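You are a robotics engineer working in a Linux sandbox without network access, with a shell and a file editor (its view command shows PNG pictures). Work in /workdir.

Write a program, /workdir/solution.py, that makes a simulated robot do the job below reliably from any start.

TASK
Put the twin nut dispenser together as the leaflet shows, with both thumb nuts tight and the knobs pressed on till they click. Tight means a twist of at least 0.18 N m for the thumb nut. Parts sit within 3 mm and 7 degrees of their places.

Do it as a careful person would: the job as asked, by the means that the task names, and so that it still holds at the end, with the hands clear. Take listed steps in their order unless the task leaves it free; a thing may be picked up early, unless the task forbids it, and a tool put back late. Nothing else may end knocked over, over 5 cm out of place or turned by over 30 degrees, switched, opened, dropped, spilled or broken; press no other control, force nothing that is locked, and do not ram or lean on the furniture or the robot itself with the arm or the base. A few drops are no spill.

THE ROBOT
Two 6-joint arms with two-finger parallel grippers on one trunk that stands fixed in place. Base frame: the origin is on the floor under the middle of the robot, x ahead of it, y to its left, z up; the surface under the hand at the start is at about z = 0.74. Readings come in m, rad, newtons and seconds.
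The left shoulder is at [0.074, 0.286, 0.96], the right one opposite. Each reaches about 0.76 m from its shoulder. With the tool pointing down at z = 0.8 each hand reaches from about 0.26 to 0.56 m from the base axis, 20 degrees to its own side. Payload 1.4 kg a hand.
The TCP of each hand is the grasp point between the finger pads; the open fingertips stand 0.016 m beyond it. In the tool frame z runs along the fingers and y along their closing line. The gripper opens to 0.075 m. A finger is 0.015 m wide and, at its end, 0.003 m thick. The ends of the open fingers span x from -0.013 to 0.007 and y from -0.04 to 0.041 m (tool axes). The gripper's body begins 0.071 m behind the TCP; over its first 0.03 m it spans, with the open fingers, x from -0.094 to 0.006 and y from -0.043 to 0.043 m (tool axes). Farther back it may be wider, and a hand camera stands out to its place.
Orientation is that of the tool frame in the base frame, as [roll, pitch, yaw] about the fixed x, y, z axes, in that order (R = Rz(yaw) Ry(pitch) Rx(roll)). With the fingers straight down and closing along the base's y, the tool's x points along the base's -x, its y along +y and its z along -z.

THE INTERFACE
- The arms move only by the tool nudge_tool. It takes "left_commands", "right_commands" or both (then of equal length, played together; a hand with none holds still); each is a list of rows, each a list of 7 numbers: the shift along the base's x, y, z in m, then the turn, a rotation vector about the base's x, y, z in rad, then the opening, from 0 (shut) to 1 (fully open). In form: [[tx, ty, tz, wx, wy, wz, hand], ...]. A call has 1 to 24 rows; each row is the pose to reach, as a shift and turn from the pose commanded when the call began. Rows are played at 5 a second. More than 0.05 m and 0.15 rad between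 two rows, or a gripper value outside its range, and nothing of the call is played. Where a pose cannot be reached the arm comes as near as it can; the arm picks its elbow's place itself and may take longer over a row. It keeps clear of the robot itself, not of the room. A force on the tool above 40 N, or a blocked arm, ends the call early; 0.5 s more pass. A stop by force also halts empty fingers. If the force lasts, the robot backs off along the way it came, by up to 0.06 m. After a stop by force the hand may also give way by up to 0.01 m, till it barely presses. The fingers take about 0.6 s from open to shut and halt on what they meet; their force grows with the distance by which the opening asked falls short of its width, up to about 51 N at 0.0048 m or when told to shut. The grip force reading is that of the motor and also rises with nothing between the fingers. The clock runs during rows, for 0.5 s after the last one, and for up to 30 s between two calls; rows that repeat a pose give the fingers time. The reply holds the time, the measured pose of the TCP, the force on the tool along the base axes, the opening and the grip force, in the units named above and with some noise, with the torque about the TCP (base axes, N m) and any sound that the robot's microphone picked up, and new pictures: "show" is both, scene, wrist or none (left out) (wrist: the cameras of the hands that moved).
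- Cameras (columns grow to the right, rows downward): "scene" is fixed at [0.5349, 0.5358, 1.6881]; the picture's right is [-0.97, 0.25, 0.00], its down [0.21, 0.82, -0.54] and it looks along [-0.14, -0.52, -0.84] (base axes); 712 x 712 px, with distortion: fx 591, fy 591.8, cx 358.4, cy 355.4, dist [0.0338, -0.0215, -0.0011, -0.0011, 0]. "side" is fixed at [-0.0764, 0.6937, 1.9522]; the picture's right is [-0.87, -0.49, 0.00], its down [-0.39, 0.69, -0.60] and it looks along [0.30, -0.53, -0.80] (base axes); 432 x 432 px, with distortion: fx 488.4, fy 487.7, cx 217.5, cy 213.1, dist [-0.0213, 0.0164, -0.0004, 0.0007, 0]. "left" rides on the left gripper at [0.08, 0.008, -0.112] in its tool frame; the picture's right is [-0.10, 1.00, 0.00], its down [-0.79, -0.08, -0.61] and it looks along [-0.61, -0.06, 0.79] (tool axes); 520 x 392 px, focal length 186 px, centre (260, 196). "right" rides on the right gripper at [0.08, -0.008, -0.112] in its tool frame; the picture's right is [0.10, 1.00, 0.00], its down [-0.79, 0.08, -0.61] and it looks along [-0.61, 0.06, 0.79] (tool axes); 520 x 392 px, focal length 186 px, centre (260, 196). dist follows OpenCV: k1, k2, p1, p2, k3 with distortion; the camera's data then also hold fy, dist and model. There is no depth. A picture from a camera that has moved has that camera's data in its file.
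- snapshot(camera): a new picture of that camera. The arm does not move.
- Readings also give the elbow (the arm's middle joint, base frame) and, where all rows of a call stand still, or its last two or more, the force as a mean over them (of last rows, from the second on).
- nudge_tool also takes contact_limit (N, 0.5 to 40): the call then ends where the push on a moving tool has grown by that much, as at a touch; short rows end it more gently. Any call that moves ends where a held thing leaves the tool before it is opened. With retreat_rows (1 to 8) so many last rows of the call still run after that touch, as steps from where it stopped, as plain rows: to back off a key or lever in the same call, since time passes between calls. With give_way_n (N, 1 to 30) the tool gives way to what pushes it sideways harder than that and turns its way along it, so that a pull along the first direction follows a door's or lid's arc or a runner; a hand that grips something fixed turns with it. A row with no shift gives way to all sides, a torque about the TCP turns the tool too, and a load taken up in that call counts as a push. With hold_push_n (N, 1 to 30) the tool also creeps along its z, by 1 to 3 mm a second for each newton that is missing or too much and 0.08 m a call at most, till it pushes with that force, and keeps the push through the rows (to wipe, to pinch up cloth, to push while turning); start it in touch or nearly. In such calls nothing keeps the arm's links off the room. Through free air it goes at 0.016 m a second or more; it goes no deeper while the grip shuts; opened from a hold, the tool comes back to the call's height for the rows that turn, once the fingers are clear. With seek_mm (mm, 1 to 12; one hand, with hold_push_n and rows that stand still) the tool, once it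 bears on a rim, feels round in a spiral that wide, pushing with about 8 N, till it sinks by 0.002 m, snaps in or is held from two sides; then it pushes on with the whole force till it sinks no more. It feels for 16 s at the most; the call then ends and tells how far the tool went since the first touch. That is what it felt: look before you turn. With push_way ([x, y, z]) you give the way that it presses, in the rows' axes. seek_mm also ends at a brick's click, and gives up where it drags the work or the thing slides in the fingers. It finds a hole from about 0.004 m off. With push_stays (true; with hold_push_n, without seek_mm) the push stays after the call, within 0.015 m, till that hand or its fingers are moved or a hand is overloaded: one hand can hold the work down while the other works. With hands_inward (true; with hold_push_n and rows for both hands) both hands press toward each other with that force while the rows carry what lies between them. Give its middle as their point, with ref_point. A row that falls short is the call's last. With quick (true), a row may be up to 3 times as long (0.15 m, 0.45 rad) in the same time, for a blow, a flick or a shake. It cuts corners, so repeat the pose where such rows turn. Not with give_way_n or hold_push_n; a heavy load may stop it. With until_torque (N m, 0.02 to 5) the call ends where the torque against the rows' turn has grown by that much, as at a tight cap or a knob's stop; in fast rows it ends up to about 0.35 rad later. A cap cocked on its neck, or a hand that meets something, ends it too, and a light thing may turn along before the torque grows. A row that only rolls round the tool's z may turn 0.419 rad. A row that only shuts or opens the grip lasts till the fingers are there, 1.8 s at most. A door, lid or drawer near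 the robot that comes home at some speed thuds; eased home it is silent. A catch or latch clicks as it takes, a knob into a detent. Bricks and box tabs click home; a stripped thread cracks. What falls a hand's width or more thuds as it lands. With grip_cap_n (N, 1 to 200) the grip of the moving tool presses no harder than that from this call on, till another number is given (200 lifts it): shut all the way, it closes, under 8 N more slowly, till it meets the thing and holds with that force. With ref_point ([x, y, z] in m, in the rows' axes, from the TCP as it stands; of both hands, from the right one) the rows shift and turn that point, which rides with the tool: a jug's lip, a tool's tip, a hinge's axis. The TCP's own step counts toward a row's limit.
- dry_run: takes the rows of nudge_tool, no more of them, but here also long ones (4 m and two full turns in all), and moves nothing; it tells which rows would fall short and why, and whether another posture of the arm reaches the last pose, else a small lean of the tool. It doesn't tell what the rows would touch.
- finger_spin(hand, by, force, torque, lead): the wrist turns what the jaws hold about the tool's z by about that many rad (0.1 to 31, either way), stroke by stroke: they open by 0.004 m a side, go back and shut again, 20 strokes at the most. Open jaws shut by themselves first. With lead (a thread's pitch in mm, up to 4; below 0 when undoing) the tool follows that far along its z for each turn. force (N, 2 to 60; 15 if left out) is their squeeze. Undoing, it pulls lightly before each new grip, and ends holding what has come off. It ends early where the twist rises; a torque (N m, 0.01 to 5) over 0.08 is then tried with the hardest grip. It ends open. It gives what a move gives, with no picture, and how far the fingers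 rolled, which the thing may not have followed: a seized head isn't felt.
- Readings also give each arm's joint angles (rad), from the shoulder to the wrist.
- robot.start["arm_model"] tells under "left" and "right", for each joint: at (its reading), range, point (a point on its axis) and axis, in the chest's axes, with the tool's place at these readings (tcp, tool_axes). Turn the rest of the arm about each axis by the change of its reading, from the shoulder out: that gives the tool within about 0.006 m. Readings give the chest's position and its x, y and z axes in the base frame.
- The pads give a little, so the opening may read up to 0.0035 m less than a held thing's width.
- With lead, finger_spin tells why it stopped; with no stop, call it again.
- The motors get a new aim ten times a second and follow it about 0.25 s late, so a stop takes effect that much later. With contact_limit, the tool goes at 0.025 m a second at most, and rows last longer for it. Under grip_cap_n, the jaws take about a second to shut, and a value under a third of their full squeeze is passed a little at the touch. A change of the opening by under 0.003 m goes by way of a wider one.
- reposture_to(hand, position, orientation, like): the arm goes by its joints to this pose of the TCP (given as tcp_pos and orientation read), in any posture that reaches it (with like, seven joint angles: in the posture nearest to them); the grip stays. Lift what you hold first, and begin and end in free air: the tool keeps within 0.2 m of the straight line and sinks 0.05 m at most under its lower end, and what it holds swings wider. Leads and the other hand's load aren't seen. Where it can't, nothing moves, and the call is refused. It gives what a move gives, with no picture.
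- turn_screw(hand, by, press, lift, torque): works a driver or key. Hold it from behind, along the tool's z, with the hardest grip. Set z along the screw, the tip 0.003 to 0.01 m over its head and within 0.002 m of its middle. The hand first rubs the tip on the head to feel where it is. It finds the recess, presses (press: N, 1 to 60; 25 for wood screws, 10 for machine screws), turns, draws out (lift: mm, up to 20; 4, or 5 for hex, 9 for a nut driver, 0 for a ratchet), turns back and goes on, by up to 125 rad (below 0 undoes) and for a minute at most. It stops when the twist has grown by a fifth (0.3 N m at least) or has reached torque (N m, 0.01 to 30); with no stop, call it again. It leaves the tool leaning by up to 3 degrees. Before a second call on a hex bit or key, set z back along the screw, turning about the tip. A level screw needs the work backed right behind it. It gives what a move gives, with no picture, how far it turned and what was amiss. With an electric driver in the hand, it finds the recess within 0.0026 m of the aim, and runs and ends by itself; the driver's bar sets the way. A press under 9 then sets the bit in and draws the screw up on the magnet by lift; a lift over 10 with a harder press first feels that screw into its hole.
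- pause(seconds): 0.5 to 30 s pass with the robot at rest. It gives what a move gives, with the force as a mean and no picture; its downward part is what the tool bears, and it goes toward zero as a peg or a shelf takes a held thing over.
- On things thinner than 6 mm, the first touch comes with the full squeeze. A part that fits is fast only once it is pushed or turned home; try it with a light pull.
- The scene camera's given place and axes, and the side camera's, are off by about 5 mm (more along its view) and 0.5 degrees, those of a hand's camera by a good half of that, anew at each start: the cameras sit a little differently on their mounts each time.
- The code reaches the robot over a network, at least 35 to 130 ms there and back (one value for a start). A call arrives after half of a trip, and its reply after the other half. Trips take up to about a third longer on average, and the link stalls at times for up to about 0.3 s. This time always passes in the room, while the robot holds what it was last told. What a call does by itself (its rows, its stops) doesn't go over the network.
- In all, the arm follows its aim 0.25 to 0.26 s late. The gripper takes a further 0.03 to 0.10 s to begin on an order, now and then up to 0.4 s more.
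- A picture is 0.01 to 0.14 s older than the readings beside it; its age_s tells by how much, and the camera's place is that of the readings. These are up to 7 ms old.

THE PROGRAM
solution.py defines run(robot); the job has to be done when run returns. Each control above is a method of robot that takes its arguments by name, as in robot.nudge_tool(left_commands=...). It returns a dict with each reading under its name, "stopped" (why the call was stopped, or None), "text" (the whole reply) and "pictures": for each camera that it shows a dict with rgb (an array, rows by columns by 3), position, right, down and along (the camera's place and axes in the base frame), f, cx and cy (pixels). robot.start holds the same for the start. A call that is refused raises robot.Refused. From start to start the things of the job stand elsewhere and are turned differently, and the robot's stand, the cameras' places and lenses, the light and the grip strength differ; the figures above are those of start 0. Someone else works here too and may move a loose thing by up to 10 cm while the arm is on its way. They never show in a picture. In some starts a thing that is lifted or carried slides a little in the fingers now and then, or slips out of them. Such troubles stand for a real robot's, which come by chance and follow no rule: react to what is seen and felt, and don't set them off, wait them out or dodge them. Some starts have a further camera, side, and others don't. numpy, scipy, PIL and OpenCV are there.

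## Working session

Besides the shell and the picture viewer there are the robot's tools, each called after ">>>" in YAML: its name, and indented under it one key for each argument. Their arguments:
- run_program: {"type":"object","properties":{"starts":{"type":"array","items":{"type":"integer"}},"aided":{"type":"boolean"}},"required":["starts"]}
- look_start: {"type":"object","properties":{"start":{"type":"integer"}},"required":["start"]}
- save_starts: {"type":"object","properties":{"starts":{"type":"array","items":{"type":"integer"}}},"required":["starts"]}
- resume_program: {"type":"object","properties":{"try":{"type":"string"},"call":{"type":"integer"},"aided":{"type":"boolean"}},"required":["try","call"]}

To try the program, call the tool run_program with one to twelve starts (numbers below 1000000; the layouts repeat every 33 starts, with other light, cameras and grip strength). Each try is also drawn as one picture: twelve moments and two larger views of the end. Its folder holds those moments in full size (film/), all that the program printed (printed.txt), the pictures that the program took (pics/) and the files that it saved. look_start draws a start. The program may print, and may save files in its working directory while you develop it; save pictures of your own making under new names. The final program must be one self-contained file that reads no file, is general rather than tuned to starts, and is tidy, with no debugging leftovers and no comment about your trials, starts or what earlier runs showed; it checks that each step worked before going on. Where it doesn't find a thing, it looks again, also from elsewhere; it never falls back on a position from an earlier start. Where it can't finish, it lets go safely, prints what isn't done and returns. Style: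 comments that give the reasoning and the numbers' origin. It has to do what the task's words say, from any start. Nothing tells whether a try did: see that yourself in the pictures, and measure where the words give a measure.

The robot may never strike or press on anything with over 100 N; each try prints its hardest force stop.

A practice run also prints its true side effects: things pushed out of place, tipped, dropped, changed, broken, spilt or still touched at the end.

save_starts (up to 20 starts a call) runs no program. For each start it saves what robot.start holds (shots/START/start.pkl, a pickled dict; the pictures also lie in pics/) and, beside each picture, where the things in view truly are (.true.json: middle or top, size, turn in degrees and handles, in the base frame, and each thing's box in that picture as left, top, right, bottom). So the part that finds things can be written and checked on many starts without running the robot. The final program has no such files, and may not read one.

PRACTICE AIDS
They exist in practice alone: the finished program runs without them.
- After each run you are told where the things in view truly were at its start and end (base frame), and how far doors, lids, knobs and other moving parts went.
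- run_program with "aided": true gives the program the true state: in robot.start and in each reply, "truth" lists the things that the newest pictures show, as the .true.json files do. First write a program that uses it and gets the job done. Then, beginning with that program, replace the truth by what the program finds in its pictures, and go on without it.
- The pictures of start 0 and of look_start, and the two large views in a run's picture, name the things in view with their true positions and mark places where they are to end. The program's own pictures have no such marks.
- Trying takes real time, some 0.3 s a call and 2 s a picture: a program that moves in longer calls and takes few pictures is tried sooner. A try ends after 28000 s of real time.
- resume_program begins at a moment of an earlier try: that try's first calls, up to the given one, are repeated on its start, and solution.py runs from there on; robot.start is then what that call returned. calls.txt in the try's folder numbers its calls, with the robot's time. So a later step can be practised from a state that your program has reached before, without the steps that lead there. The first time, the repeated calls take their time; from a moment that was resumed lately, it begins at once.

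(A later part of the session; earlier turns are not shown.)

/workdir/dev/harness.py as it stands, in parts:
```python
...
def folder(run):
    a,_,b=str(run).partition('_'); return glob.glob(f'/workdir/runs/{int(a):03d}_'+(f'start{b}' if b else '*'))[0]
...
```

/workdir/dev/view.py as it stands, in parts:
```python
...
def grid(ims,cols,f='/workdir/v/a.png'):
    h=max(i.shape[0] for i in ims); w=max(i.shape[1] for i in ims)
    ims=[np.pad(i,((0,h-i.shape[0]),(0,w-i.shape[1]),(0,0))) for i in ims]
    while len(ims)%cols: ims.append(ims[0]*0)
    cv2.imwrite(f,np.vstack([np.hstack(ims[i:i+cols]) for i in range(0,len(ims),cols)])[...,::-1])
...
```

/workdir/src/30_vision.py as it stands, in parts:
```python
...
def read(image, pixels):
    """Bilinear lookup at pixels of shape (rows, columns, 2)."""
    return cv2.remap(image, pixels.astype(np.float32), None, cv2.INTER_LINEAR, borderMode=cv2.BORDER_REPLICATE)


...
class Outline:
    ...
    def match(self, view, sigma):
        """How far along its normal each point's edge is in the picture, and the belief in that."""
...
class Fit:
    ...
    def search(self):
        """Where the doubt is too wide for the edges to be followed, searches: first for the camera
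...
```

>>> run_program:
  starts: [0,1,3,8,9,24]
  aided: true

```text
start 0: the program ran to its end; ended at 1034 s after 552 calls; force stops 0; side effects: none; picture: runs/024_start0/film.png
truly, at the start (base frame, m): dispenser stand middle [0.503, -0.05, 0.795], turned -90.0 degrees; bridge plate middle [0.352, 0.053, 0.745], turned -76.0 degrees; catch cup middle [0.571, 0.201, 0.761], turned 22.0 degrees; wheel housing middle [0.323, 0.237, 0.771], turned -164.0 degrees; paddle wheel middle [0.468, 0.261, 0.758], turned -100.0 degrees; hopper middle [0.578, 0.295, 0.794], turned 157.0 degrees; red hopper lid middle [0.43, 0.375, 0.754], turned 30.0 degrees; red price ticket middle [0.574, -0.439, 0.769], turned -95.0 degrees; catch cup middle [0.272, -0.442, 0.761], turned -170.0 degrees; wheel housing middle [0.458, -0.24, 0.771], turned 22.0 degrees; paddle wheel middle [0.485, -0.34, 0.758], turned -117.0 degrees; hopper middle [0.421, -0.564, 0.794], turned 69.0 degrees; green hopper lid middle [0.396, -0.452, 0.754], turned 27.0 degrees; green price ticket middle [0.581, -0.353, 0.769], turned -95.0 degrees; thumb nut middle [0.343, 0.319, 0.748], turned -62.0 degrees; wheel knob middle [0.605, 0.097, 0.749], turned 66.0 degrees
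truly, at the end (base frame, m): dispenser stand middle [0.504, -0.05, 0.795], turned -90.0 degrees; bridge plate middle [0.516, -0.051, 0.833], turned -90.0 degrees; catch cup middle [0.515, -0.002, 0.777], turned -68.0 degrees; wheel housing middle [0.517, -0.003, 0.846], turned -89.0 degrees; paddle wheel middle [0.51, -0.004, 0.864], turned -89.0 degrees; hopper middle [0.517, -0.004, 0.924], turned 91.0 degrees; red hopper lid middle [0.517, -0.004, 0.984], turned 90.0 degrees; red price ticket middle [0.458, -0.001, 0.777], turned -90.0 degrees; catch cup middle [0.514, -0.099, 0.777], turned -96.0 degrees; wheel housing middle [0.517, -0.099, 0.846], turned 90.0 degrees; paddle wheel middle [0.51, -0.099, 0.864], turned -90.0 degrees; hopper middle [0.516, -0.099, 0.924], turned 90.0 degrees; green hopper lid middle [0.516, -0.098, 0.984], turned 90.0 degrees; green price ticket middle [0.458, -0.098, 0.777], turned -90.0 degrees; thumb nut middle [0.516, 0.068, 0.846], turned -125.0 degrees; wheel knob middle [0.478, -0.098, 0.864], turned 90.0 degrees
DONE | placed 17 | t 1034 wall 2266 cpu 93 MB 254 | []

start 1: the program ran to its end; ended at 1365 s after 780 calls; force stops 2, the hardest at 40 N; side effects: none; picture: runs/024_start1/film.png
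truly, at the start (base frame, m): dispenser stand middle [0.583, 0.018, 0.795], turned -105.0 degrees; bridge plate middle [0.44, -0.1, 0.745], turned -91.0 degrees; catch cup middle [0.43, 0.138, 0.761], turned -121.0 degrees; wheel housing middle [0.37, 0.317, 0.771], turned -73.0 degrees; paddle wheel middle [0.451, 0.231, 0.758], turned -97.0 degrees; hopper middle [0.626, 0.341, 0.794], turned -161.0 degrees; red hopper lid middle [0.504, 0.368, 0.754], turned -168.0 degrees; red price ticket middle [0.602, -0.286, 0.769], turned -87.0 degrees; catch cup middle [0.364, -0.475, 0.761], turned 72.0 degrees; wheel housing middle [0.439, -0.279, 0.771], turned -88.0 degrees; paddle wheel middle [0.52, -0.33, 0.758], turned -82.0 degrees; hopper middle [0.708, -0.268, 0.794], turned 139.0 degrees; green hopper lid middle [0.557, -0.428, 0.754], turned 110.0 degrees; green price ticket middle [0.597, -0.2, 0.769], turned -87.0 degrees; thumb nut middle [0.371, -0.042, 0.748], turned 158.0 degrees; wheel knob middle [0.561, 0.252, 0.749], turned -178.0 degrees
truly, at the end (base frame, m): dispenser stand middle [0.582, 0.019, 0.795], turned -105.0 degrees; bridge plate middle [0.594, 0.016, 0.833], turned -105.0 degrees; catch cup middle [0.606, 0.062, 0.777], turned -105.0 degrees; wheel housing middle [0.607, 0.063, 0.846], turned -105.0 degrees; paddle wheel middle [0.599, 0.065, 0.864], turned -105.0 degrees; hopper middle [0.607, 0.064, 0.924], turned 75.0 degrees; red hopper lid middle [0.607, 0.064, 0.984], turned -104.0 degrees; red price ticket middle [0.55, 0.077, 0.777], turned -104.0 degrees; catch cup middle [0.582, -0.031, 0.777], turned 163.0 degrees; wheel housing middle [0.583, -0.031, 0.846], turned -104.0 degrees; paddle wheel middle [0.573, -0.029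, 0.864], turned -104.0 degrees; hopper middle [0.583, -0.031, 0.924], turned -104.0 degrees; green hopper lid middle [0.583, -0.031, 0.984], turned 76.0 degrees; green price ticket middle [0.524, -0.016, 0.777], turned -105.0 degrees; thumb nut middle [0.623, 0.13, 0.846], turned 153.0 degrees; wheel knob middle [0.543, -0.021, 0.864], turned -104.0 degrees
DONE | placed 17 | t 1365 wall 3071 cpu 116 MB 245 | ['255 stopped in row 4 (left hand): the force on the tool passed i', '436 the paddle wheel lies otherwise than it seemed', '584 the knob does not go in', '590 stopped in row 5 (left hand): the force on the tool passed i', '596 the fingers missed the knob']

start 3: the program ran to its end; ended at 323 s after 153 calls; force stops 0; side effects: none; picture: runs/024_start3/film.png
truly, at the start (base frame, m): dispenser stand middle [0.49, -0.037, 0.795], turned -83.0 degrees; bridge plate middle [0.364, -0.022, 0.745], turned -91.0 degrees; catch cup middle [0.527, 0.223, 0.761], turned 146.0 degrees; wheel housing middle [0.375, 0.284, 0.771], turned 157.0 degrees; paddle wheel middle [0.397, 0.182, 0.758], turned -100.0 degrees; hopper middle [0.634, 0.257, 0.794], turned -55.0 degrees; red hopper lid middle [0.515, 0.458, 0.754], turned -165.0 degrees; red price ticket middle [0.652, -0.397, 0.769], turned -90.0 degrees; catch cup middle [0.351, -0.365, 0.761], turned -166.0 degrees; wheel housing middle [0.427, -0.237, 0.771], turned 104.0 degrees; paddle wheel middle [0.521, -0.351, 0.758], turned -91.0 degrees; hopper middle [0.551, -0.509, 0.794], turned -19.0 degrees; green hopper lid middle [0.424, -0.489, 0.754], turned -38.0 degrees; green price ticket middle [0.652, -0.311, 0.769], turned -90.0 degrees; thumb nut middle [0.603, -0.074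, 0.748], turned 6.0 degrees; wheel knob middle [0.418, 0.447, 0.749], turned -53.0 degrees
truly, at the end (base frame, m): dispenser stand middle [0.49, -0.037, 0.795], turned -83.0 degrees; bridge plate middle [0.502, -0.037, 0.833], turned -83.0 degrees; catch cup middle [0.495, 0.012, 0.777], turned 126.0 degrees; wheel housing middle [0.375, 0.284, 0.771], turned 157.0 degrees; paddle wheel middle [0.397, 0.182, 0.758], turned -100.0 degrees; hopper middle [0.634, 0.257, 0.794], turned -55.0 degrees; red hopper lid middle [0.515, 0.458, 0.754], turned -165.0 degrees; red price ticket middle [0.652, -0.397, 0.769], turned -90.0 degrees; catch cup middle [0.506, -0.085, 0.777], turned -128.0 degrees; wheel housing middle [0.427, -0.237, 0.771], turned 104.0 degrees; paddle wheel middle [0.521, -0.351, 0.758], turned -91.0 degrees; hopper middle [0.551, -0.509, 0.794], turned -19.0 degrees; green hopper lid middle [0.424, -0.489, 0.754], turned -38.0 degrees; green price ticket middle [0.652, -0.311, 0.769], turned -90.0 degrees; thumb nut middle [0.603, -0.074, 0.748], turned 6.0 degrees; wheel knob middle [0.418, 0.447, 0.749], turned -53.0 degrees
FAILED no grip takes the thumb nut to its place | placed 4 | t 323 wall 651 cpu 34 MB 243 | ['151 no grip takes the thumb nut to its place', '151 no grip takes the thumb nut to its place', '151 no grip takes the thumb nut to its place', '151 no grip takes the thumb nut to its place', '151 no grip takes the thumb nut to its place', '151 no grip takes the thumb nut to its place']

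start 8: the program ran to its end; ended at 1264 s after 741 calls; force stops 0; side effects: none; picture: runs/024_start8/film.png
truly, at the start (base frame, m): dispenser stand middle [0.595, -0.039, 0.795], turned -82.0 degrees; bridge plate middle [0.416, -0.049, 0.745], turned -96.0 degrees; catch cup middle [0.613, 0.339, 0.761], turned -11.0 degrees; wheel housing middle [0.619, 0.226, 0.771], turned 2.0 degrees; paddle wheel middle [0.559, 0.147, 0.758], turned -92.0 degrees; hopper middle [0.447, 0.457, 0.794], turned -28.0 degrees; red hopper lid middle [0.396, 0.191, 0.754], turned 1.0 degrees; red price ticket middle [0.667, -0.39, 0.769], turned -69.0 degrees; catch cup middle [0.45, -0.285, 0.761], turned -101.0 degrees; wheel housing middle [0.585, -0.488, 0.771], turned -128.0 degrees; paddle wheel middle [0.537, -0.335, 0.758], turned -79.0 degrees; hopper middle [0.468, -0.552, 0.794], turned 84.0 degrees; green hopper lid middle [0.416, -0.387, 0.754], turned 127.0 degrees; green price ticket middle [0.636, -0.309, 0.769], turned -69.0 degrees; thumb nut middle [0.645, 0.153, 0.748], turned 70.0 degrees; wheel knob middle [0.384, 0.268, 0.749], turned -144.0 degrees
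truly, at the end (base frame, m): dispenser stand middle [0.595, -0.038, 0.795], turned -82.0 degrees; bridge plate middle [0.606, -0.037, 0.833], turned -83.0 degrees; catch cup middle [0.6, 0.012, 0.777], turned -64.0 degrees; wheel housing middle [0.6, 0.011, 0.846], turned -83.0 degrees; paddle wheel middle [0.594, 0.011, 0.864], turned -83.0 degrees; hopper middle [0.601, 0.012, 0.924], turned -83.0 degrees; red hopper lid middle [0.601, 0.012, 0.984], turned 97.0 degrees; red price ticket middle [0.545, 0.003, 0.777], turned -82.0 degrees; catch cup middle [0.613, -0.084, 0.777], turned -94.0 degrees; wheel housing middle [0.613, -0.085, 0.846], turned -82.0 degrees; paddle wheel middle [0.605, -0.085, 0.864], turned -82.0 degrees; hopper middle [0.613, -0.085, 0.924], turned 99.0 degrees; green hopper lid middle [0.613, -0.085, 0.984], turned 99.0 degrees; green price ticket middle [0.557, -0.091, 0.777], turned -83.0 degrees; thumb nut middle [0.591, 0.08, 0.846], turned 9.0 degrees; wheel knob middle [0.574, -0.09, 0.864], turned -82.0 degrees
DONE | placed 17 | t 1264 wall 2756 cpu 104 MB 270 | ['465 the knob does not go in']

start 9: the program ran to its end; ended at 978 s after 479 calls; force stops 0; side effects: none; picture: runs/024_start9/film.png
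truly, at the start (base frame, m): dispenser stand middle [0.465, 0.039, 0.795], turned -85.0 degrees; bridge plate middle [0.311, 0.102, 0.745], turned -81.0 degrees; catch cup middle [0.446, 0.387, 0.761], turned 88.0 degrees; wheel housing middle [0.575, 0.447, 0.771], turned 12.0 degrees; paddle wheel middle [0.345, 0.347, 0.758], turned -92.0 degrees; hopper middle [0.539, 0.302, 0.794], turned 120.0 degrees; red hopper lid middle [0.393, 0.515, 0.754], turned -6.0 degrees; red price ticket middle [0.629, -0.316, 0.769], turned -69.0 degrees; catch cup middle [0.258, -0.22, 0.761], turned 164.0 degrees; wheel housing middle [0.34, -0.358, 0.771], turned -140.0 degrees; paddle wheel middle [0.42, -0.255, 0.758], turned -96.0 degrees; hopper middle [0.518, -0.428, 0.794], turned -55.0 degrees; green hopper lid middle [0.311, -0.112, 0.754], turned -70.0 degrees; green price ticket middle [0.598, -0.236, 0.769], turned -69.0 degrees; thumb nut middle [0.266, 0.345, 0.748], turned -47.0 degrees; wheel knob middle [0.451, 0.279, 0.749], turned 30.0 degrees
truly, at the end (base frame, m): dispenser stand middle [0.465, 0.039, 0.795], turned -85.0 degrees; bridge plate middle [0.476, 0.04, 0.833], turned -86.0 degrees; catch cup middle [0.472, 0.088, 0.777], turned 49.0 degrees; wheel housing middle [0.473, 0.088, 0.846], turned -84.0 degrees; paddle wheel middle [0.464, 0.087, 0.864], turned -83.0 degrees; hopper middle [0.474, 0.088, 0.924], turned 96.0 degrees; red hopper lid middle [0.473, 0.089, 0.984], turned -84.0 degrees; red price ticket middle [0.414, 0.083, 0.777], turned -85.0 degrees; catch cup middle [0.48, -0.009, 0.777], turned 141.0 degrees; wheel housing middle [0.48, -0.007, 0.846], turned -86.0 degrees; paddle wheel middle [0.474, -0.008, 0.864], turned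 -86.0 degrees; hopper middle [0.481, -0.007, 0.924], turned -86.0 degrees; green hopper lid middle [0.481, -0.006, 0.984], turned -86.0 degrees; green price ticket middle [0.424, -0.013, 0.777], turned -85.0 degrees; thumb nut middle [0.467, 0.157, 0.846], turned -137.0 degrees; wheel knob middle [0.442, -0.011, 0.864], turned -86.0 degrees
DONE | placed 17 | t 978 wall 2047 cpu 95 MB 252 | []

start 24: the program ran to its end; ended at 305 s after 136 calls; force stops 0; side effects: none; picture: runs/024_start24/film.png
truly, at the start (base frame, m): dispenser stand middle [0.501, -0.017, 0.795], turned -90.0 degrees; bridge plate middle [0.377, -0.007, 0.745], turned -87.0 degrees; catch cup middle [0.302, 0.233, 0.761], turned 177.0 degrees; wheel housing middle [0.405, 0.403, 0.771], turned 94.0 degrees; paddle wheel middle [0.425, 0.224, 0.758], turned -83.0 degrees; hopper middle [0.521, 0.429, 0.794], turned -18.0 degrees; red hopper lid middle [0.519, 0.205, 0.754], turned -78.0 degrees; red price ticket middle [0.605, -0.305, 0.769], turned -94.0 degrees; catch cup middle [0.33, -0.276, 0.761], turned -18.0 degrees; wheel housing middle [0.527, -0.211, 0.771], turned -75.0 degrees; paddle wheel middle [0.481, -0.304, 0.758], turned -95.0 degrees; hopper middle [0.524, -0.392, 0.794], turned 79.0 degrees; green hopper lid middle [0.413, -0.467, 0.754], turned -120.0 degrees; green price ticket middle [0.611, -0.219, 0.769], turned -94.0 degrees; thumb nut middle [0.59, 0.21, 0.748], turned 92.0 degrees; wheel knob middle [0.34, 0.158, 0.749], turned -6.0 degrees
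truly, at the end (base frame, m): dispenser stand middle [0.501, -0.017, 0.795], turned -90.0 degrees; bridge plate middle [0.513, -0.018, 0.833], turned -90.0 degrees; catch cup middle [0.512, 0.031, 0.777], turned 164.0 degrees; wheel housing middle [0.405, 0.403, 0.771], turned 94.0 degrees; paddle wheel middle [0.425, 0.224, 0.758], turned -83.0 degrees; hopper middle [0.521, 0.429, 0.794], turned -18.0 degrees; red hopper lid middle [0.519, 0.205, 0.754], turned -78.0 degrees; red price ticket middle [0.605, -0.305, 0.769], turned -94.0 degrees; catch cup middle [0.511, -0.065, 0.777], turned -1.0 degrees; wheel housing middle [0.527, -0.211, 0.771], turned -75.0 degrees; paddle wheel middle [0.481, -0.304, 0.758], turned -95.0 degrees; hopper middle [0.524, -0.392, 0.794], turned 79.0 degrees; green hopper lid middle [0.413, -0.467, 0.754], turned -120.0 degrees; green price ticket middle [0.611, -0.219, 0.769], turned -94.0 degrees; thumb nut middle [0.513, 0.101, 0.846], turned 46.0 degrees; wheel knob middle [0.34, 0.158, 0.749], turned -6.0 degrees
FAILED no grip takes the thumb nut to its place | placed 4 | t 305 wall 607 cpu 36 MB 253 | ['10 something has been moved', '134 no grip takes the thumb nut to its place', '134 no grip takes the thumb nut to its place', '134 no grip takes the thumb nut to its place', '134 no grip takes the thumb nut to its place', '134 no grip takes the thumb nut to its place', '134 no grip takes the thumb nut to its place']
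```

View /workdir/runs/024_start0/film.png

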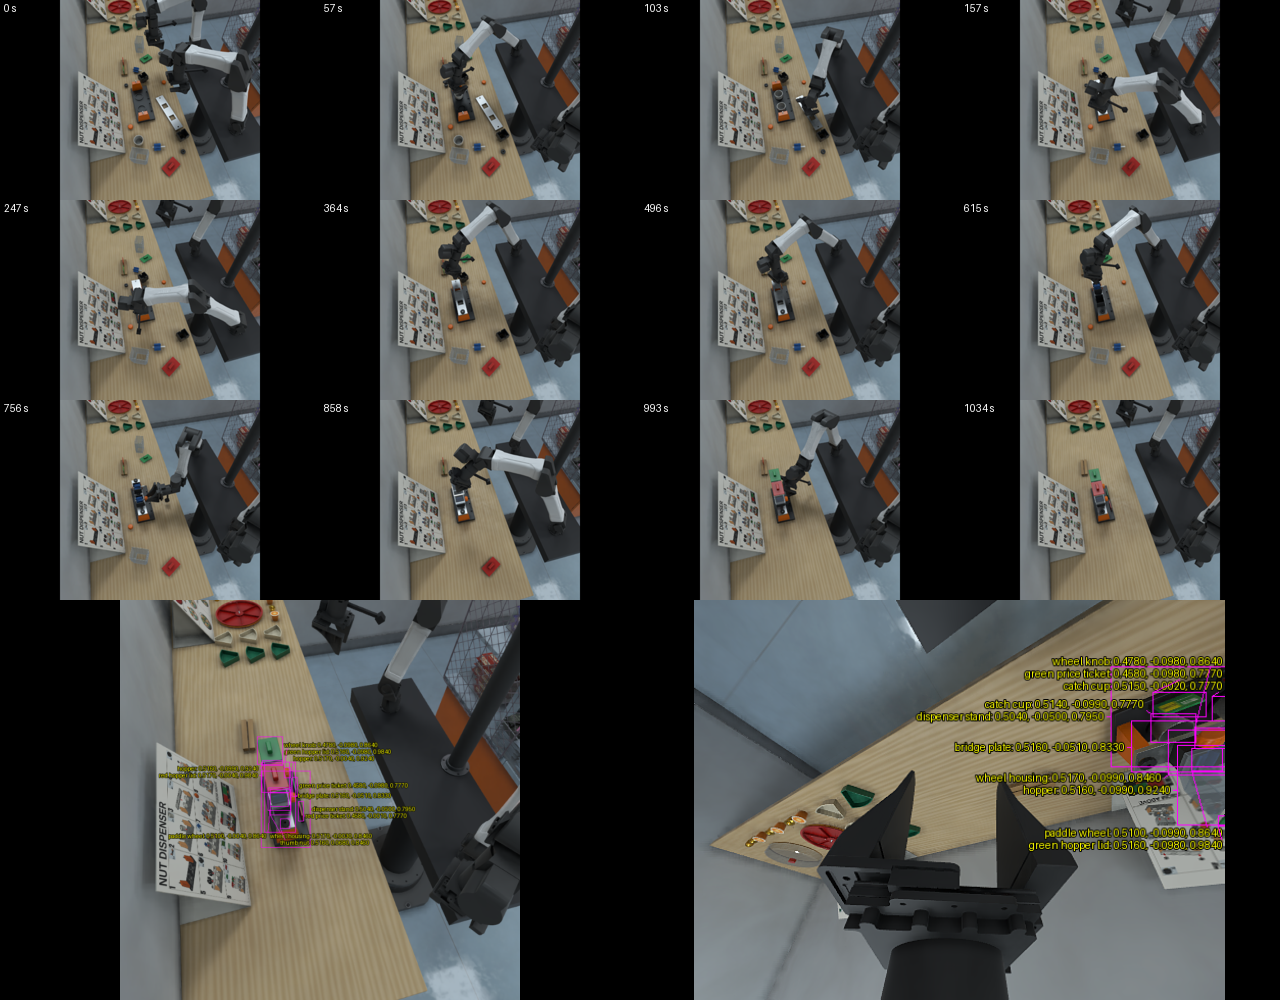

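```bash
cd /workdir; ls runs/024_start0 | grep -v "^v\|^ck"; cat > dev/summ.py <<'E'
import sys,re,glob
for f in sorted(glob.glob(f'/workdir/runs/{int(sys.argv[1]):03d}_*/log.txt')):
    L=open(f).read().split('\n'); out=[]; cur=None
    for l in L+['== end call 0 t 0']:
        m=re.match(r'== (.*) call (\d+) t ([\d.]+)',l)
        if m:
            if cur: out.append('%s%s%s:%d%s'%(cur['n'],cur['p'],cur['d'],float(m[3])-cur['t'] if float(m[3]) else 0,cur['e']))
            cur=dict(n=m[1].split()[-1][:4],t=float(m[3]),p='',d='',e='')
        elif cur:
            m=re.search(r'(?:pick .*|sweep) (left|right) (?:tilt )?(-?\d+)',l)
            if m: cur['p']='.'+m[1][0]+m[2]
            for k,c in ('put down','>'),('RUB','r'),('enter False','X'),('press False','P'),('TROUBLE','!'),('LOST','L'):
                if k in l: cur['e']+=c
    print(f.split('/')[3],*out)
E
python3 dev/summ.py 24; grep -h "twists" runs/024_start*/log.txt | cut -c1-260;  grep -h "  end" runs/024_start0/log.txt
```

```text
calls.pkl
calls.txt
film
film.png
log.txt
looks.pkl
pics
printed.txt
solution.py
024_start0 cup.r18:31r cup.l30:33r plat.r24:33 nut.l24:37 scre.l36:183 nut.r24:30 scre.r6:139 hous.r24:41rX hous.l36:29 whee.r24:28 whee.l36:31r knob.r-6:112PPPPP knob.l36:38 hopp.r30:32 hopp.l42:27 lid.r36:53rXrXr lid.l48:31 tick.r42:51rXrXr tick.r42:0
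024_start1 cup.l36:33r cup.r36:30 plat.l42:31 nut.r30:51rXrX scre.r42:189 nut.l36:58rXrXr scre.l48:66! scre.l48:212 hous.l42:32 hous.r48:32r whee.l42:32 whee.r12:9! whee.r48:24 knob.r6:30 knob.l-6:161PPPPPP!> knob.l-12:5! knob.l-18:15! knob.r30:36 hopp.r60:65rXLr hopp.l30:31> hopp.l48:40rXr lid.l48:26 lid.r54:34r tick.r42:31r tick.r54:0rXr
024_start24 cup.r18:4! cup.l18:35r cup.r24:29 plat.r30:20 nut.l24:34r scre.l12:140 nut:0! nut:0! nut:0! nut:0! nut:0! nut:0!
024_start3 cup.r18:28 cup.l24:31r plat.r24:51rXrX nut.r18:24 scre.r12:152 nut:0! nut:0! nut:0! nut:0! nut:0! nut:0!
024_start8 cup.r36:26 cup.l36:40rX plat.r48:31 nut.r36:25 scre.r48:199 nut.l30:39rX scre.l42:197 hous.r42:27 hous.l60:36r whee.r42:28 whee.l48:34 knob.r-6:120PPPPPrP!> knob.l0:41rX knob.r0:114rPPrPPP hopp.r48:28 hopp.l54:34r lid.r48:53rXrXr lid.l54:47rXr tick.r42:53rXrXr tick.r48:0rXrX
024_start9 cup.l12:27 cup.r18:34r plat.l12:31r nut.r18:31Lr scre.r6:137 nut.l6:61rXrXr scre.l0:132 hous.r24:27 hous.l24:36r whee.r24:72rXrXrXrX whee.l18:33r knob.l30:31 knob.r24:43 hopp.l24:32 hopp.r30:41rX lid.l30:55rXrXr lid.l48:32r tick.r42:39r tick.r42:0r
    twists 0.07 | 0.08 | 0.10 | 0.06 | 0.06 | 0.05 | 0.05 | 0.07 | 0.09 | 0.10 | 0.07 | 0.07 | 0.05 | 0.06 0.08 0.07 0.06 | 0.07 0.08 0.06 0.07 | 0.06 0.07 0.08 0.06 | 0.08 0.09 0.08 0.26 | 0.52
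    twists 0.03 | 0.05 | 0.04 | 0.09 | 0.08 | 0.04 | 0.07 | 0.03 | 0.02 | 0.04 0.06 0.06 0.07 0.02 | 0.08 0.11 0.36 | 0.23 | 0.18 0.49 | 0.48
    twists 0.05 | 0.01 | 0.04 | 0.04 | 0.10 | 0.09 | 0.10 | 0.11 | 0.07 | 0.06 | 0.05 | 0.08 | 0.08 | 0.08 | 0.06 0.06 0.09 0.06 | 0.08 0.04 0.06 0.06 | 0.12 0.08 0.07 0.09 | 0.07 0.09 0.09 0.13 | 0.35
    twists 0.09 | 0.06 | 0.08 | 0.05 | 0.07 | 0.07 | 0.09 | 0.09
    twists 0.06 | 0.07 | 0.11 | 0.08 | 0.06 | 0.11 | 0.09 | 0.09 | 0.07 | 0.09 | 0.11 | 0.05 0.10 0.14 | 0.02 0.04 0.07 | 0.06 0.09 0.07 | 0.08 0.10 0.07 | 0.04 0.11 0.10 | 0.06 0.05 0.06 | 0.07 0.08 0.23 | 0.23 | 0.26 | 0.30
    twists 0.06 | 0.03 | 0.07 | 0.05 | 0.08 | 0.09 | 0.07 | 0.10 | 0.05 | 0.10 0.08 0.05 0.04 0.06 | 0.02 0.06 0.03 0.09 0.07 | 0.04 0.17 0.53 | 0.48
    twists 0.07 | 0.08 | 0.06 | 0.11 | 0.07 | 0.10 | 0.05 | 0.07 | 0.08 | 0.07 0.06 0.02 0.07 0.05 | 0.02 0.06 0.06 0.07 0.10 | 0.08 0.28 | 0.12 0.65 | 0.56
    twists 0.07 | 0.11 | 0.10 | 0.08 | 0.08 | 0.10 | 0.08 | 0.11 | 0.06 | 0.08 | 0.03 | 0.13 | 0.05 | 0.08 | 0.04 | 0.07 | 0.03 | 0.07 | 0.09 0.10 0.11 | 0.07 0.09 0.08 | 0.07 0.07 0.08 | 0.06 0.08 0.31 | 0.41
    twists 0.06 | 0.07 | 0.08 | 0.03 | 0.07 | 0.07 | 0.04 | 0.06 | 0.00 | 0.05 | 0.06 | 0.07 | 0.12 | 0.08 | 0.06 | 0.09 | 0.06 0.03 0.07 | 0.05 0.05 0.12 | 0.04 0.08 0.13 | 0.06 0.27 | 0.40
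    twists 0.06 | 0.06 | 0.07 | 0.03 | 0.06 | 0.06 | 0.03 | 0.04 | 0.03 | 0.06 0.06 0.05 0.06 0.08 | 0.08 0.17 0.49 | 0.01 0.29 | 0.30
    twists 0.07 | 0.08 | 0.06 | 0.06 | 0.07 | 0.04 | 0.04 | 0.08 | 0.05 | 0.07 0.07 0.09 0.05 0.06 | 0.06 0.05 0.06 0.23 | 0.50
  end dispenser stand [-0.0 -11.6 55.0] yaw 0 tilt 0
  end bridge plate [1.0 0.4 93.0] yaw 0 tilt 0
  end catch cup [-48.0 -0.6 37.0] yaw 22 tilt 0
  end wheel housing [-47.0 1.4 106.0] yaw 1 tilt 0
  end paddle wheel [-46.0 -5.6 124.0] yaw 1 tilt 90
  end hopper [-46.0 1.4 184.0] yaw -179 tilt 0
  end red hopper lid [-46.0 1.4 244.0] yaw -180 tilt 0
  end red price ticket [-49.0 -57.6 37.0] yaw 0 tilt 0
  end catch cup [49.0 -1.6 37.0] yaw -6 tilt 0
  end wheel housing [49.0 1.4 106.0] yaw -180 tilt 0
  end paddle wheel [49.0 -5.6 124.0] yaw 0 tilt 90
  end hopper [49.0 0.4 184.0] yaw -180 tilt 0
  end green hopper lid [48.0 0.4 244.0] yaw -180 tilt 0
  end green price ticket [48.0 -57.6 37.0] yaw 0 tilt 0
  end thumb nut [-118.0 0.4 106.0] yaw -35 tilt 0
  end wheel knob [48.0 -37.6 124.0] yaw -180 tilt 90
```

```bash
cd /workdir; sec(){ awk -v a="$2" -v n="$3" '/^==/{p=($0~a)?++k==n:0} p' runs/$1/log.txt | cut -c1-150; }; sec 024_start0 knob 1; sec 024_start0 knob 2 | tail -12;  sec 024_start9 knob 2 | tail -12
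```

```text
== knob call 314 t 645.9 cpu 50
  pick knob right tilt -6 w 28.5 at [0.323 -0.185 0.749] trust 1.00
    316 look knob 0.96  
    318 steer 1 from 3.1 [0.8 -0.5 0.6 -0.1 -0.2 0.3]
    320 look knob 0.97  
    width 28.3 in hand [0.0 0.1 0.3 0.0 0.8 -0.1]
    322 look knob 0.84 wheel -1.00 off [1.3 -0.1 32.7 -0.6 -0.2 0.3] 
    324 steer 1 from 3.0 [-0.3 0.3 19.1 -0.0 0.1 -1.0]
    325 look knob 0.85 wheel -1.00 off [-1.1 1.1 18.7 -1.4 0.4 -1.0] 
    326 steer 1 from 2.5 [-0.3 0.6 18.5 -1.4 0.6 0.1]
    327 enter True [0.5 1.1 8.8 -1.5 0.7 0.0]
    333 press False [3.4 5.6 -11.6 0.5 0.1 -1.0] [-9.1, -1.4, 2.3]
    334 look knob 0.80 wheel -1.00 off [7.9 6.4 22.4 -0.5 -1.0 -0.8] 
    336 steer 1 from 2.9 [-0.3 0.3 18.2 -0.0 0.4 -0.4]
    337 look knob 0.82 wheel -1.00 off [-0.2 1.3 18.3 -0.4 0.4 -0.6] 
    342 steer 5 from 2.9 [0.2 -1.1 18.4 -0.9 0.4 -0.9]
    343 enter True [-1.4 0.7 7.5 -0.6 0.7 -1.0]
    349 press False [-2.5 3.8 -2.2 0.2 0.6 -0.1] [-8.1, -0.4, 1.3]
    350 look knob 0.89 wheel -1.00 off [-1.2 3.4 24.3 1.0 0.4 -0.1] 
    352 look knob 0.81 wheel -1.00 off [-2.6 2.1 20.5 -0.1 0.7 -0.2] 
    354 steer 2 from 4.7 [-0.5 1.6 17.4 -0.1 -0.1 -3.6]
    355 look knob 0.86 wheel -1.00 off [-0.8 1.4 17.6 -0.9 0.3 -3.5] 
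    356 enter True [-0.4 0.8 8.3 -1.1 0.4 -3.5]
    362 press False [2.9 5.8 -11.9 0.5 -0.5 -0.4] [-9.4, -1.1, 2.6]
    363 look knob 0.85 wheel -1.00 off [5.0 3.6 23.2 -0.2 -0.6 -0.1] 
    365 steer 1 from 4.0 [-1.1 1.3 18.5 -0.1 0.1 -0.7]
    366 look knob 0.83 wheel -1.00 off [-2.3 2.7 19.3 0.2 0.3 -1.2] 
    368 steer 2 from 4.4 [-0.5 -0.2 18.5 -0.3 -0.1 -1.5]
    369 look knob 0.86 wheel -1.00 off [-1.2 -0.2 18.9 -0.4 0.0 -1.6] 
    370 steer 1 from 2.5 [-0.4 -0.3 19.0 -0.4 0.2 -0.1]
    371 enter True [-0.9 -4.3 7.7 -0.7 0.5 0.5]
    377 press False [-2.5 -2.6 -2.8 0.1 0.0 0.5] [-8.2, -1.5, 4.0]
    378 look knob 0.88 wheel -1.00 off [-0.5 -5.3 24.2 -0.3 -0.5 0.5] 
    380 steer 1 from 5.2 [-0.3 -3.4 19.4 -0.8 0.0 0.4]
    381 look knob 0.81 wheel -1.00 off [-1.6 -1.8 20.3 -0.2 0.2 0.1] 
    383 steer 2 from 4.0 [-0.1 -2.9 17.2 -0.4 0.4 -0.8]
    384 look knob 0.88 wheel -1.00 off [-0.5 -3.3 17.3 -0.5 0.6 -0.8] 
    385 steer 1 from 1.3 [-0.6 -2.2 17.2 -0.3 0.6 -0.2]
    386 enter True [-0.0 -6.7 7.7 -0.9 0.5 0.6]
    392 press False [-1.8 -3.4 -1.2 -0.2 0.3 0.6] [-8.6, -0.8, 3.7]
    393 look knob 0.89 wheel -1.00 off [-0.5 -6.3 24.5 -0.3 -0.0 0.9] 
    395 steer 1 from 3.5 [-0.9 2.2 19.2 0.5 0.3 1.2]
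    396 look knob 0.84 wheel -1.00 off [-2.0 3.1 20.0 0.6 0.5 0.9] 
    397 steer 1 from 3.9 [-0.6 2.8 17.2 0.6 -0.2 -2.1]
    398 enter True [1.6 -1.4 7.0 -0.0 -0.3 -1.4]
  HEARD 402 snap
    402 press True [2.8 -1.1 -6.7 -0.4 0.3 0.8] [-8.3, -1.4, 3.3]
    404 look knob 0.88 off [0.4 -0.4 -1.5 -0.8 -0.2 0.5] 
    406 look knob 0.97  e-t(abs) [2.7 1.9 0.1]
    408 steer 1 from 3.6 [-0.1 -0.5 -2.0 -1.0 0.9 0.3]
    410 look knob 0.97  e-t [1.0 0.4 -0.0] tilt 1
    width 26.9 in hand [0.2 -0.4 2.6 0.3 0.3 -0.3]
    412 look knob 0.86 wheel 0.74 off [1.6 2.3 32.2 -1.0 -0.8 0.1] e-t [1.5 1.1 -1.8] tilt 89
    415 steer 2 from 4.4 [0.6 0.3 17.8 0.2 -0.3 -0.3]
    416 look knob 0.90 wheel 0.72 off [-1.1 0.6 17.2 0.2 -0.1 -0.0] e-t [2.4 1.1 0.1] tilt 90
    417 steer 1 from 1.4 [-0.5 -0.1 17.2 -0.0 -0.5 0.4]
    418 enter True [-0.2 0.9 7.9 0.3 -0.6 0.5]
  HEARD 422 snap
    422 press True [-2.5 -3.1 -9.8 -0.8 -0.1 0.5] [-7.4, 2.5, 1.6]
    424 look knob 0.97 off [-0.1 -1.2 -3.0 -1.4 0.9 -0.1] e-t [-0.4 0.3 0.3] tilt 90
  pick knob right tilt 24 w 28.5 at [0.526 -0.167 0.749] trust 0.97
    328 look knob 0.65  
    332 steer 3 from 2.6 [-0.6 -0.1 -0.4 -0.3 0.4 -0.1]
    334 look knob 0.77  
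    width 28.8 in hand [1.4 0.1 -0.9 -0.0 1.1 0.2]
    336 look knob 0.84 wheel 0.76 off [-1.8 1.0 29.6 -2.3 -0.6 0.3] 
    338 look knob 0.78 wheel 0.74 off [1.2 -1.2 18.1 -0.3 -0.6 -0.4] 
    341 steer 3 from 2.2 [-0.1 0.0 18.7 0.0 -0.3 -0.2]
    342 enter True [-1.4 0.8 7.1 0.1 -0.2 0.1]
  HEARD 346 snap
    346 press True [-0.8 -4.8 -5.2 -0.9 -0.1 0.4] [-7.4, -2.1, 2.6]
    348 look knob 0.96 off [-0.3 -1.3 -0.3 -1.8 -2.7 -0.2] 
```

```bash
cd /workdir; cat > dev/pv.py <<'E'
from harness import *
ims=[]; cols=int(sys.argv[1])
for a in sys.argv[2:]:
    run,ns=a.split(':')
    for n in ns.split(','):
        cam='scene' if n.endswith('s') else None; n=int(n.rstrip('s')); F=[]
        while not F: F=[f for f in sorted(glob.glob(folder(run)+'/v%03d_*.jpg'%n)) if ('scene' in f)==bool(cam) and 'side' not in f]; n+=1
        im=cv2.imread(F[0])[...,::-1]; ims.append(cv2.resize(im,(560,422) if not cam else (422,422),interpolation=cv2.INTER_AREA))
grid(ims,cols)
E
cd dev; python3 pv.py 3 024_0:314,325,397,404,404s 024_9:338
```

```text
(no output)
```

View /workdir/v/a.png

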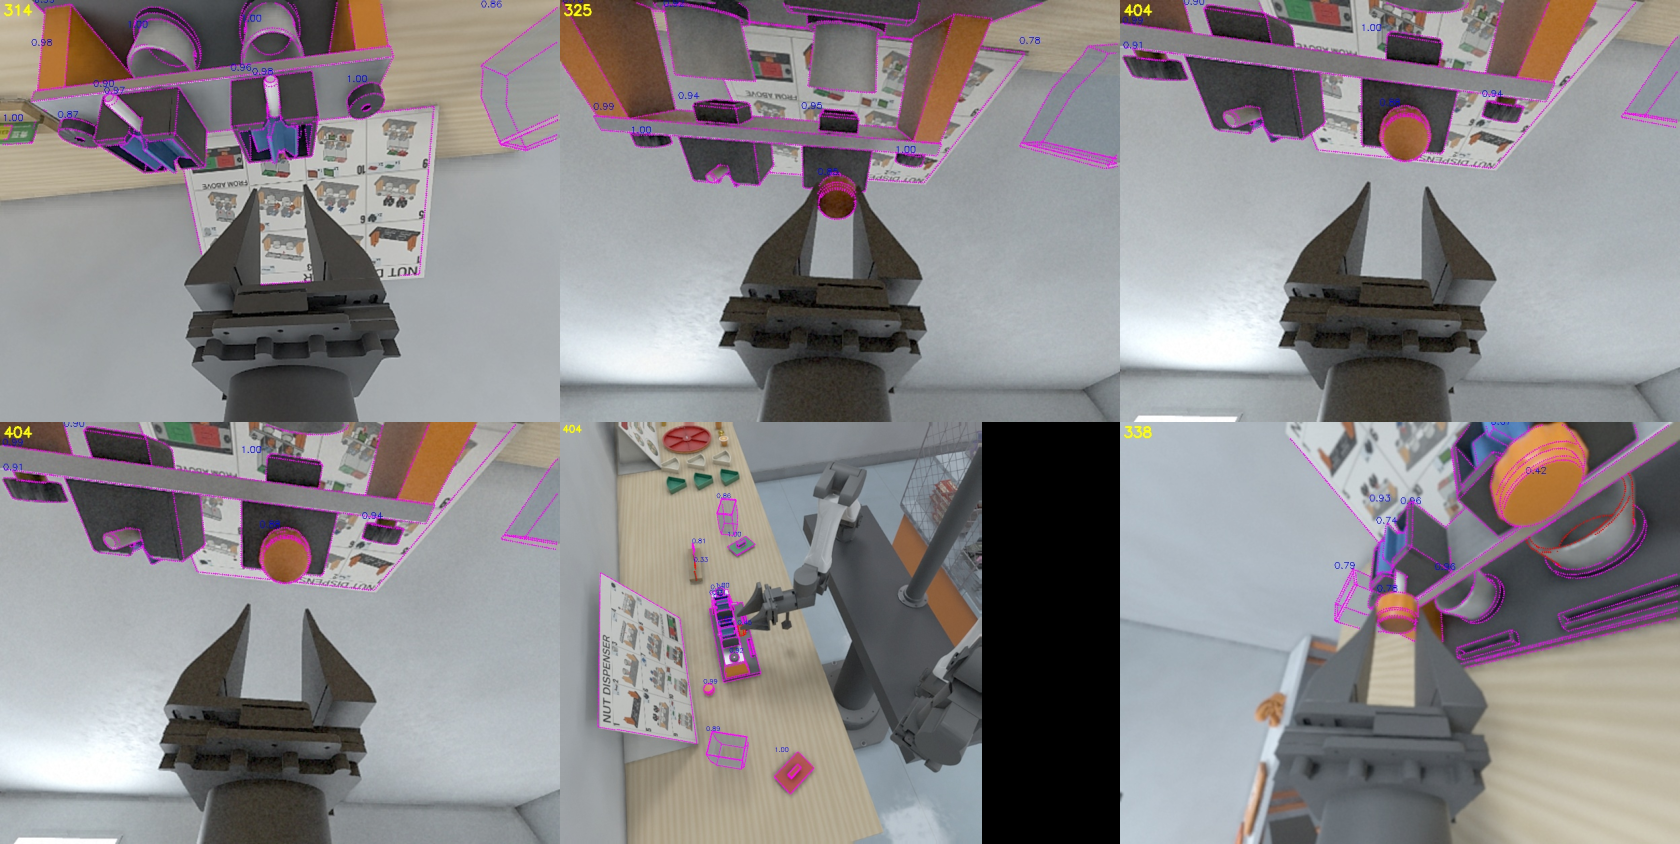

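```bash
cd /workdir; sec(){ awk -v a="$2" -v n="$3" '/^==/{p=($0~a)?++k==n:0} p' runs/$1/log.txt | cut -c1-150; }; for a in "024_start1 1" "024_start1 2" "024_start1 5" "024_start8 1" "024_start8 2" "024_start8 3" "024_start9 1"; do set -- $a; sec $1 knob $2 | grep -v steer | awk '/look/{l=$0;next} /enter/{print l} {print}' | sed 's/^ *//; s/look knob//' ; done
```

```text
== knob call 450 t 830.5 cpu 55
pick knob right tilt 6 w 28.5 at [0.367 -0.169 0.749] trust 0.78
width 28.5 in hand [0.9 0.1 1.7 0.5 1.8 -0.0]
459  0.93 wheel -1.00 off [-1.1 0.4 19.1 -0.8 0.8 1.0] 
462 enter True [-0.3 -0.1 7.2 -0.5 1.1 0.1]
HEARD 465 snap
465 press True [-0.1 -1.0 -5.0 0.4 0.4 0.2] [-7.5, -2.6, 2.4]
== knob call 467 t 860.5 cpu 59
pick knob left tilt -6 w 28.5 at [0.560 0.252 0.749] trust 0.95
width 26.2 in hand [0.4 -0.1 11.2 -0.2 0.9 0.1]
485  0.94 wheel -1.00 off [-0.2 0.3 16.1 -2.8 -0.2 -0.9] e-t [0.2 1.7 1.3] tilt 89
486 enter True [4.4 4.6 7.8 -2.0 -0.9 -0.4]
492 press False [4.3 19.7 -11.5 2.6 -0.4 1.1] [-11.7, 4.5, 2.7]
497  0.92 wheel -1.00 off [1.2 -2.3 16.9 -1.5 0.3 -0.9] e-t [0.1 2.8 1.6] tilt 91
500 enter True [4.1 4.1 7.5 -0.7 -0.2 -3.4]
506 press False [4.8 17.2 -10.3 2.1 -0.3 1.1] [-8.2, 3.3, 1.8]
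511  0.92 wheel -1.00 off [1.9 0.1 17.6 -0.7 -0.2 -1.7] e-t [0.2 4.0 1.8] tilt 92
514 enter True [2.1 4.6 7.5 0.0 -0.4 -4.0]
520 press False [2.2 15.7 -5.4 2.5 0.2 1.2] [-8.2, 4.0, 0.7]
525  0.95 wheel -1.00 off [0.9 -3.0 18.6 -1.0 0.6 -1.4] e-t [-0.7 3.0 1.7] tilt 92
532 enter True [-1.9 4.8 7.1 -0.1 2.3 0.6]
538 press False [-3.6 10.6 -13.2 0.3 0.6 -0.1] [-9.1, 2.7, 1.5]
550  0.95 wheel -1.00 off [-0.1 -4.8 16.6 -3.1 0.4 -2.1] e-t [-0.4 2.8 1.1] tilt 90
554 enter True [1.5 6.7 7.2 -1.4 0.3 -1.2]
560 press False [-2.0 16.9 -8.6 1.0 1.2 -0.0] [-6.3, 2.9, 0.8]
576  0.97 wheel -1.00 off [0.7 2.4 14.7 -2.6 0.5 -3.3] e-t [-0.1 2.4 1.3] tilt 91
577 enter True [3.4 11.0 5.9 -1.4 0.7 -3.1]
583 press False [2.6 11.2 -3.9 0.1 0.4 -1.2] [-7.1, 1.6, 0.4]
TROUBLE 584 the knob does not go in
put down [0.365 0.165 0.740]
== knob call 598 t 1041.6 cpu 74
pick knob right tilt 30 w 28.5 at [0.415 0.150 0.749] trust 0.96
width 29.0 in hand [3.2 0.3 -2.2 0.0 2.6 0.2]
612  0.80 wheel 0.92 off [-1.3 1.6 17.0 -0.0 -0.4 1.7] e-t [-1.3 0.4 -1.0] tilt 89
614 enter True [-1.0 0.9 6.8 -0.3 -0.8 3.1]
HEARD 617 snap
617 press True [1.6 -2.5 -7.0 -0.1 -0.2 0.3] [-6.8, -1.2, 3.6]
== knob call 384 t 712.9 cpu 49
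pick knob right tilt -6 w 28.5 at [0.365 -0.220 0.749] trust 0.99
width 28.5 in hand [0.2 0.2 -1.0 0.2 1.2 -0.1]
392  0.92 wheel -1.00 off [-0.1 0.2 18.7 -0.4 -0.1 0.0] 
393 enter True [-0.8 2.4 8.9 -0.1 0.1 -0.3]
399 press False [0.9 8.2 -10.0 0.9 0.5 -1.0] [-9.7, -2.5, 1.9]
403  0.91 wheel -1.00 off [0.9 0.2 19.1 0.0 0.0 -0.6] 
405 enter True [-2.7 -0.0 8.7 -0.2 0.2 -2.1]
411 press False [-3.6 2.1 -3.2 0.5 0.2 -0.4] [-8.3, -2.8, 2.3]
415  0.90 wheel -1.00 off [-2.9 2.2 18.2 0.3 0.3 0.5] 
417 enter True [-0.4 -0.0 9.0 -0.1 0.5 3.7]
423 press False [0.7 7.0 -12.5 0.7 0.0 -0.4] [-11.0, -2.9, 2.6]
427  0.88 wheel -1.00 off [-0.9 1.4 18.0 0.1 0.0 -0.7] 
432 enter True [-2.8 -0.2 9.2 -0.3 -0.5 -4.1]
438 press False [-4.2 2.0 -0.8 0.1 0.2 -0.2] [-8.2, -2.2, 2.5]
443  0.95 wheel -1.00 off [-0.5 -3.4 20.4 -0.6 0.1 1.9] 
445 enter True [-0.7 -2.0 8.8 -0.9 0.2 -2.7]
451 press False [-1.9 1.9 -2.2 0.0 0.6 -0.2] [-8.8, -2.1, 2.2]
457 RUB from [-0.5 0.8 9.3 -0.2 0.7 -2.8]
454  0.88 wheel -1.00 off [-2.2 3.9 19.3 0.8 0.7 -0.0] 
458 enter True [3.6 0.6 5.1 -0.3 0.3 -2.6]
464 press False [0.2 7.0 -12.2 1.1 -0.6 -0.2] [-11.5, -3.1, 2.9]
TROUBLE 465 the knob does not go in
put down [0.365 -0.165 0.740]
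== knob call 469 t 832.9 cpu 58
pick knob left tilt 0 w 28.5 at [0.381 0.274 0.749] trust 1.00
width 28.5 in hand [-1.1 -0.0 -1.0 -0.6 0.7 0.0]
483 RUB from [1.7 2.8 10.6 -1.1 -0.3 -0.5]
479  0.87 wheel -1.00 off [-0.8 -1.1 16.2 -1.5 -0.2 -1.2] e-t [0.6 0.9 0.3] tilt 91
484 enter False [1.9 3.8 9.4 -1.0 -0.5 -0.3]
488  0.86 wheel -1.00 off [0.2 -1.5 19.3 -0.7 -0.2 -1.6] e-t [1.2 1.9 0.9] tilt 93
489 enter True [-0.4 -1.8 6.4 -0.8 -0.2 -1.9]
HEARD 492 snap
492 press True [-3.5 -0.9 -4.2 -0.5 0.0 -0.7] [-8.6, 3.9, 2.3]
== knob call 494 t 874.0 cpu 63
pick knob right tilt 0 w 28.5 at [0.366 -0.163 0.749] trust 0.85
width 28.5 in hand [0.3 0.2 -0.2 -0.2 1.0 -0.1]
506 RUB from [-3.0 4.1 9.2 -0.0 0.3 -1.4]
504  0.94 wheel -1.00 off [0.7 1.6 17.9 -0.7 -0.2 -1.1] 
507 enter True [0.2 2.8 6.8 -0.2 0.1 -1.4]
513 press False [5.1 7.7 -3.2 0.8 -0.9 -0.3] [-8.8, -2.7, 1.8]
518  0.91 wheel -1.00 off [-1.0 -1.6 19.2 -0.7 -0.4 1.8] 
521 enter True [0.1 1.2 9.0 -0.3 -0.3 3.1]
527 press False [3.5 5.0 -10.6 -0.1 0.4 0.1] [-9.8, -3.2, 2.1]
534 RUB from [-2.1 1.1 9.3 -0.4 0.5 -0.5]
531  0.91 wheel -1.00 off [0.9 0.5 19.5 -0.8 -0.2 -1.2] 
535 enter True [-2.6 1.8 8.4 -0.2 0.8 -0.5]
541 press False [-1.3 4.6 1.2 0.7 -0.2 0.0] [-9.0, -3.7, 1.7]
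546  0.88 wheel -1.00 off [-0.5 1.1 19.7 0.8 0.1 3.0] 
549 enter True [-1.0 -1.4 8.0 0.4 0.0 2.6]
555 press False [4.1 4.9 -11.1 0.6 -0.6 -0.5] [-10.9, -3.7, 2.7]
564  0.91 wheel -1.00 off [-0.0 -1.3 18.7 -0.3 0.1 2.0] 
566 enter True [-1.7 -2.8 9.0 -0.3 0.4 0.6]
572 press False [2.5 3.6 -1.1 0.6 -0.5 -0.2] [-9.0, -2.6, 2.9]
575  0.88 wheel -1.00 off [0.6 2.6 18.8 0.5 0.1 -0.2] 
578 enter True [-2.0 -0.5 7.4 0.6 0.3 -0.8]
HEARD 581 snap
581 press True [0.6 -1.6 -4.8 0.1 -0.0 -0.0] [-7.4, -2.4, 3.3]
== knob call 309 t 651.7 cpu 56
pick knob left tilt 30 w 28.5 at [0.448 0.279 0.749] trust 0.98
width 27.7 in hand [2.5 -0.1 1.5 -0.3 1.2 0.1]
319  0.95 wheel 0.95 off [-0.2 0.1 18.3 -1.0 -1.1 1.9] e-t [1.8 1.4 0.2] tilt 89
320 enter True [-1.2 0.1 7.5 -0.6 -0.8 1.8]
HEARD 323 snap
323 press True [0.2 -3.7 -5.7 -0.1 0.1 -0.1] [-2.9, -1.3, -0.7]
```

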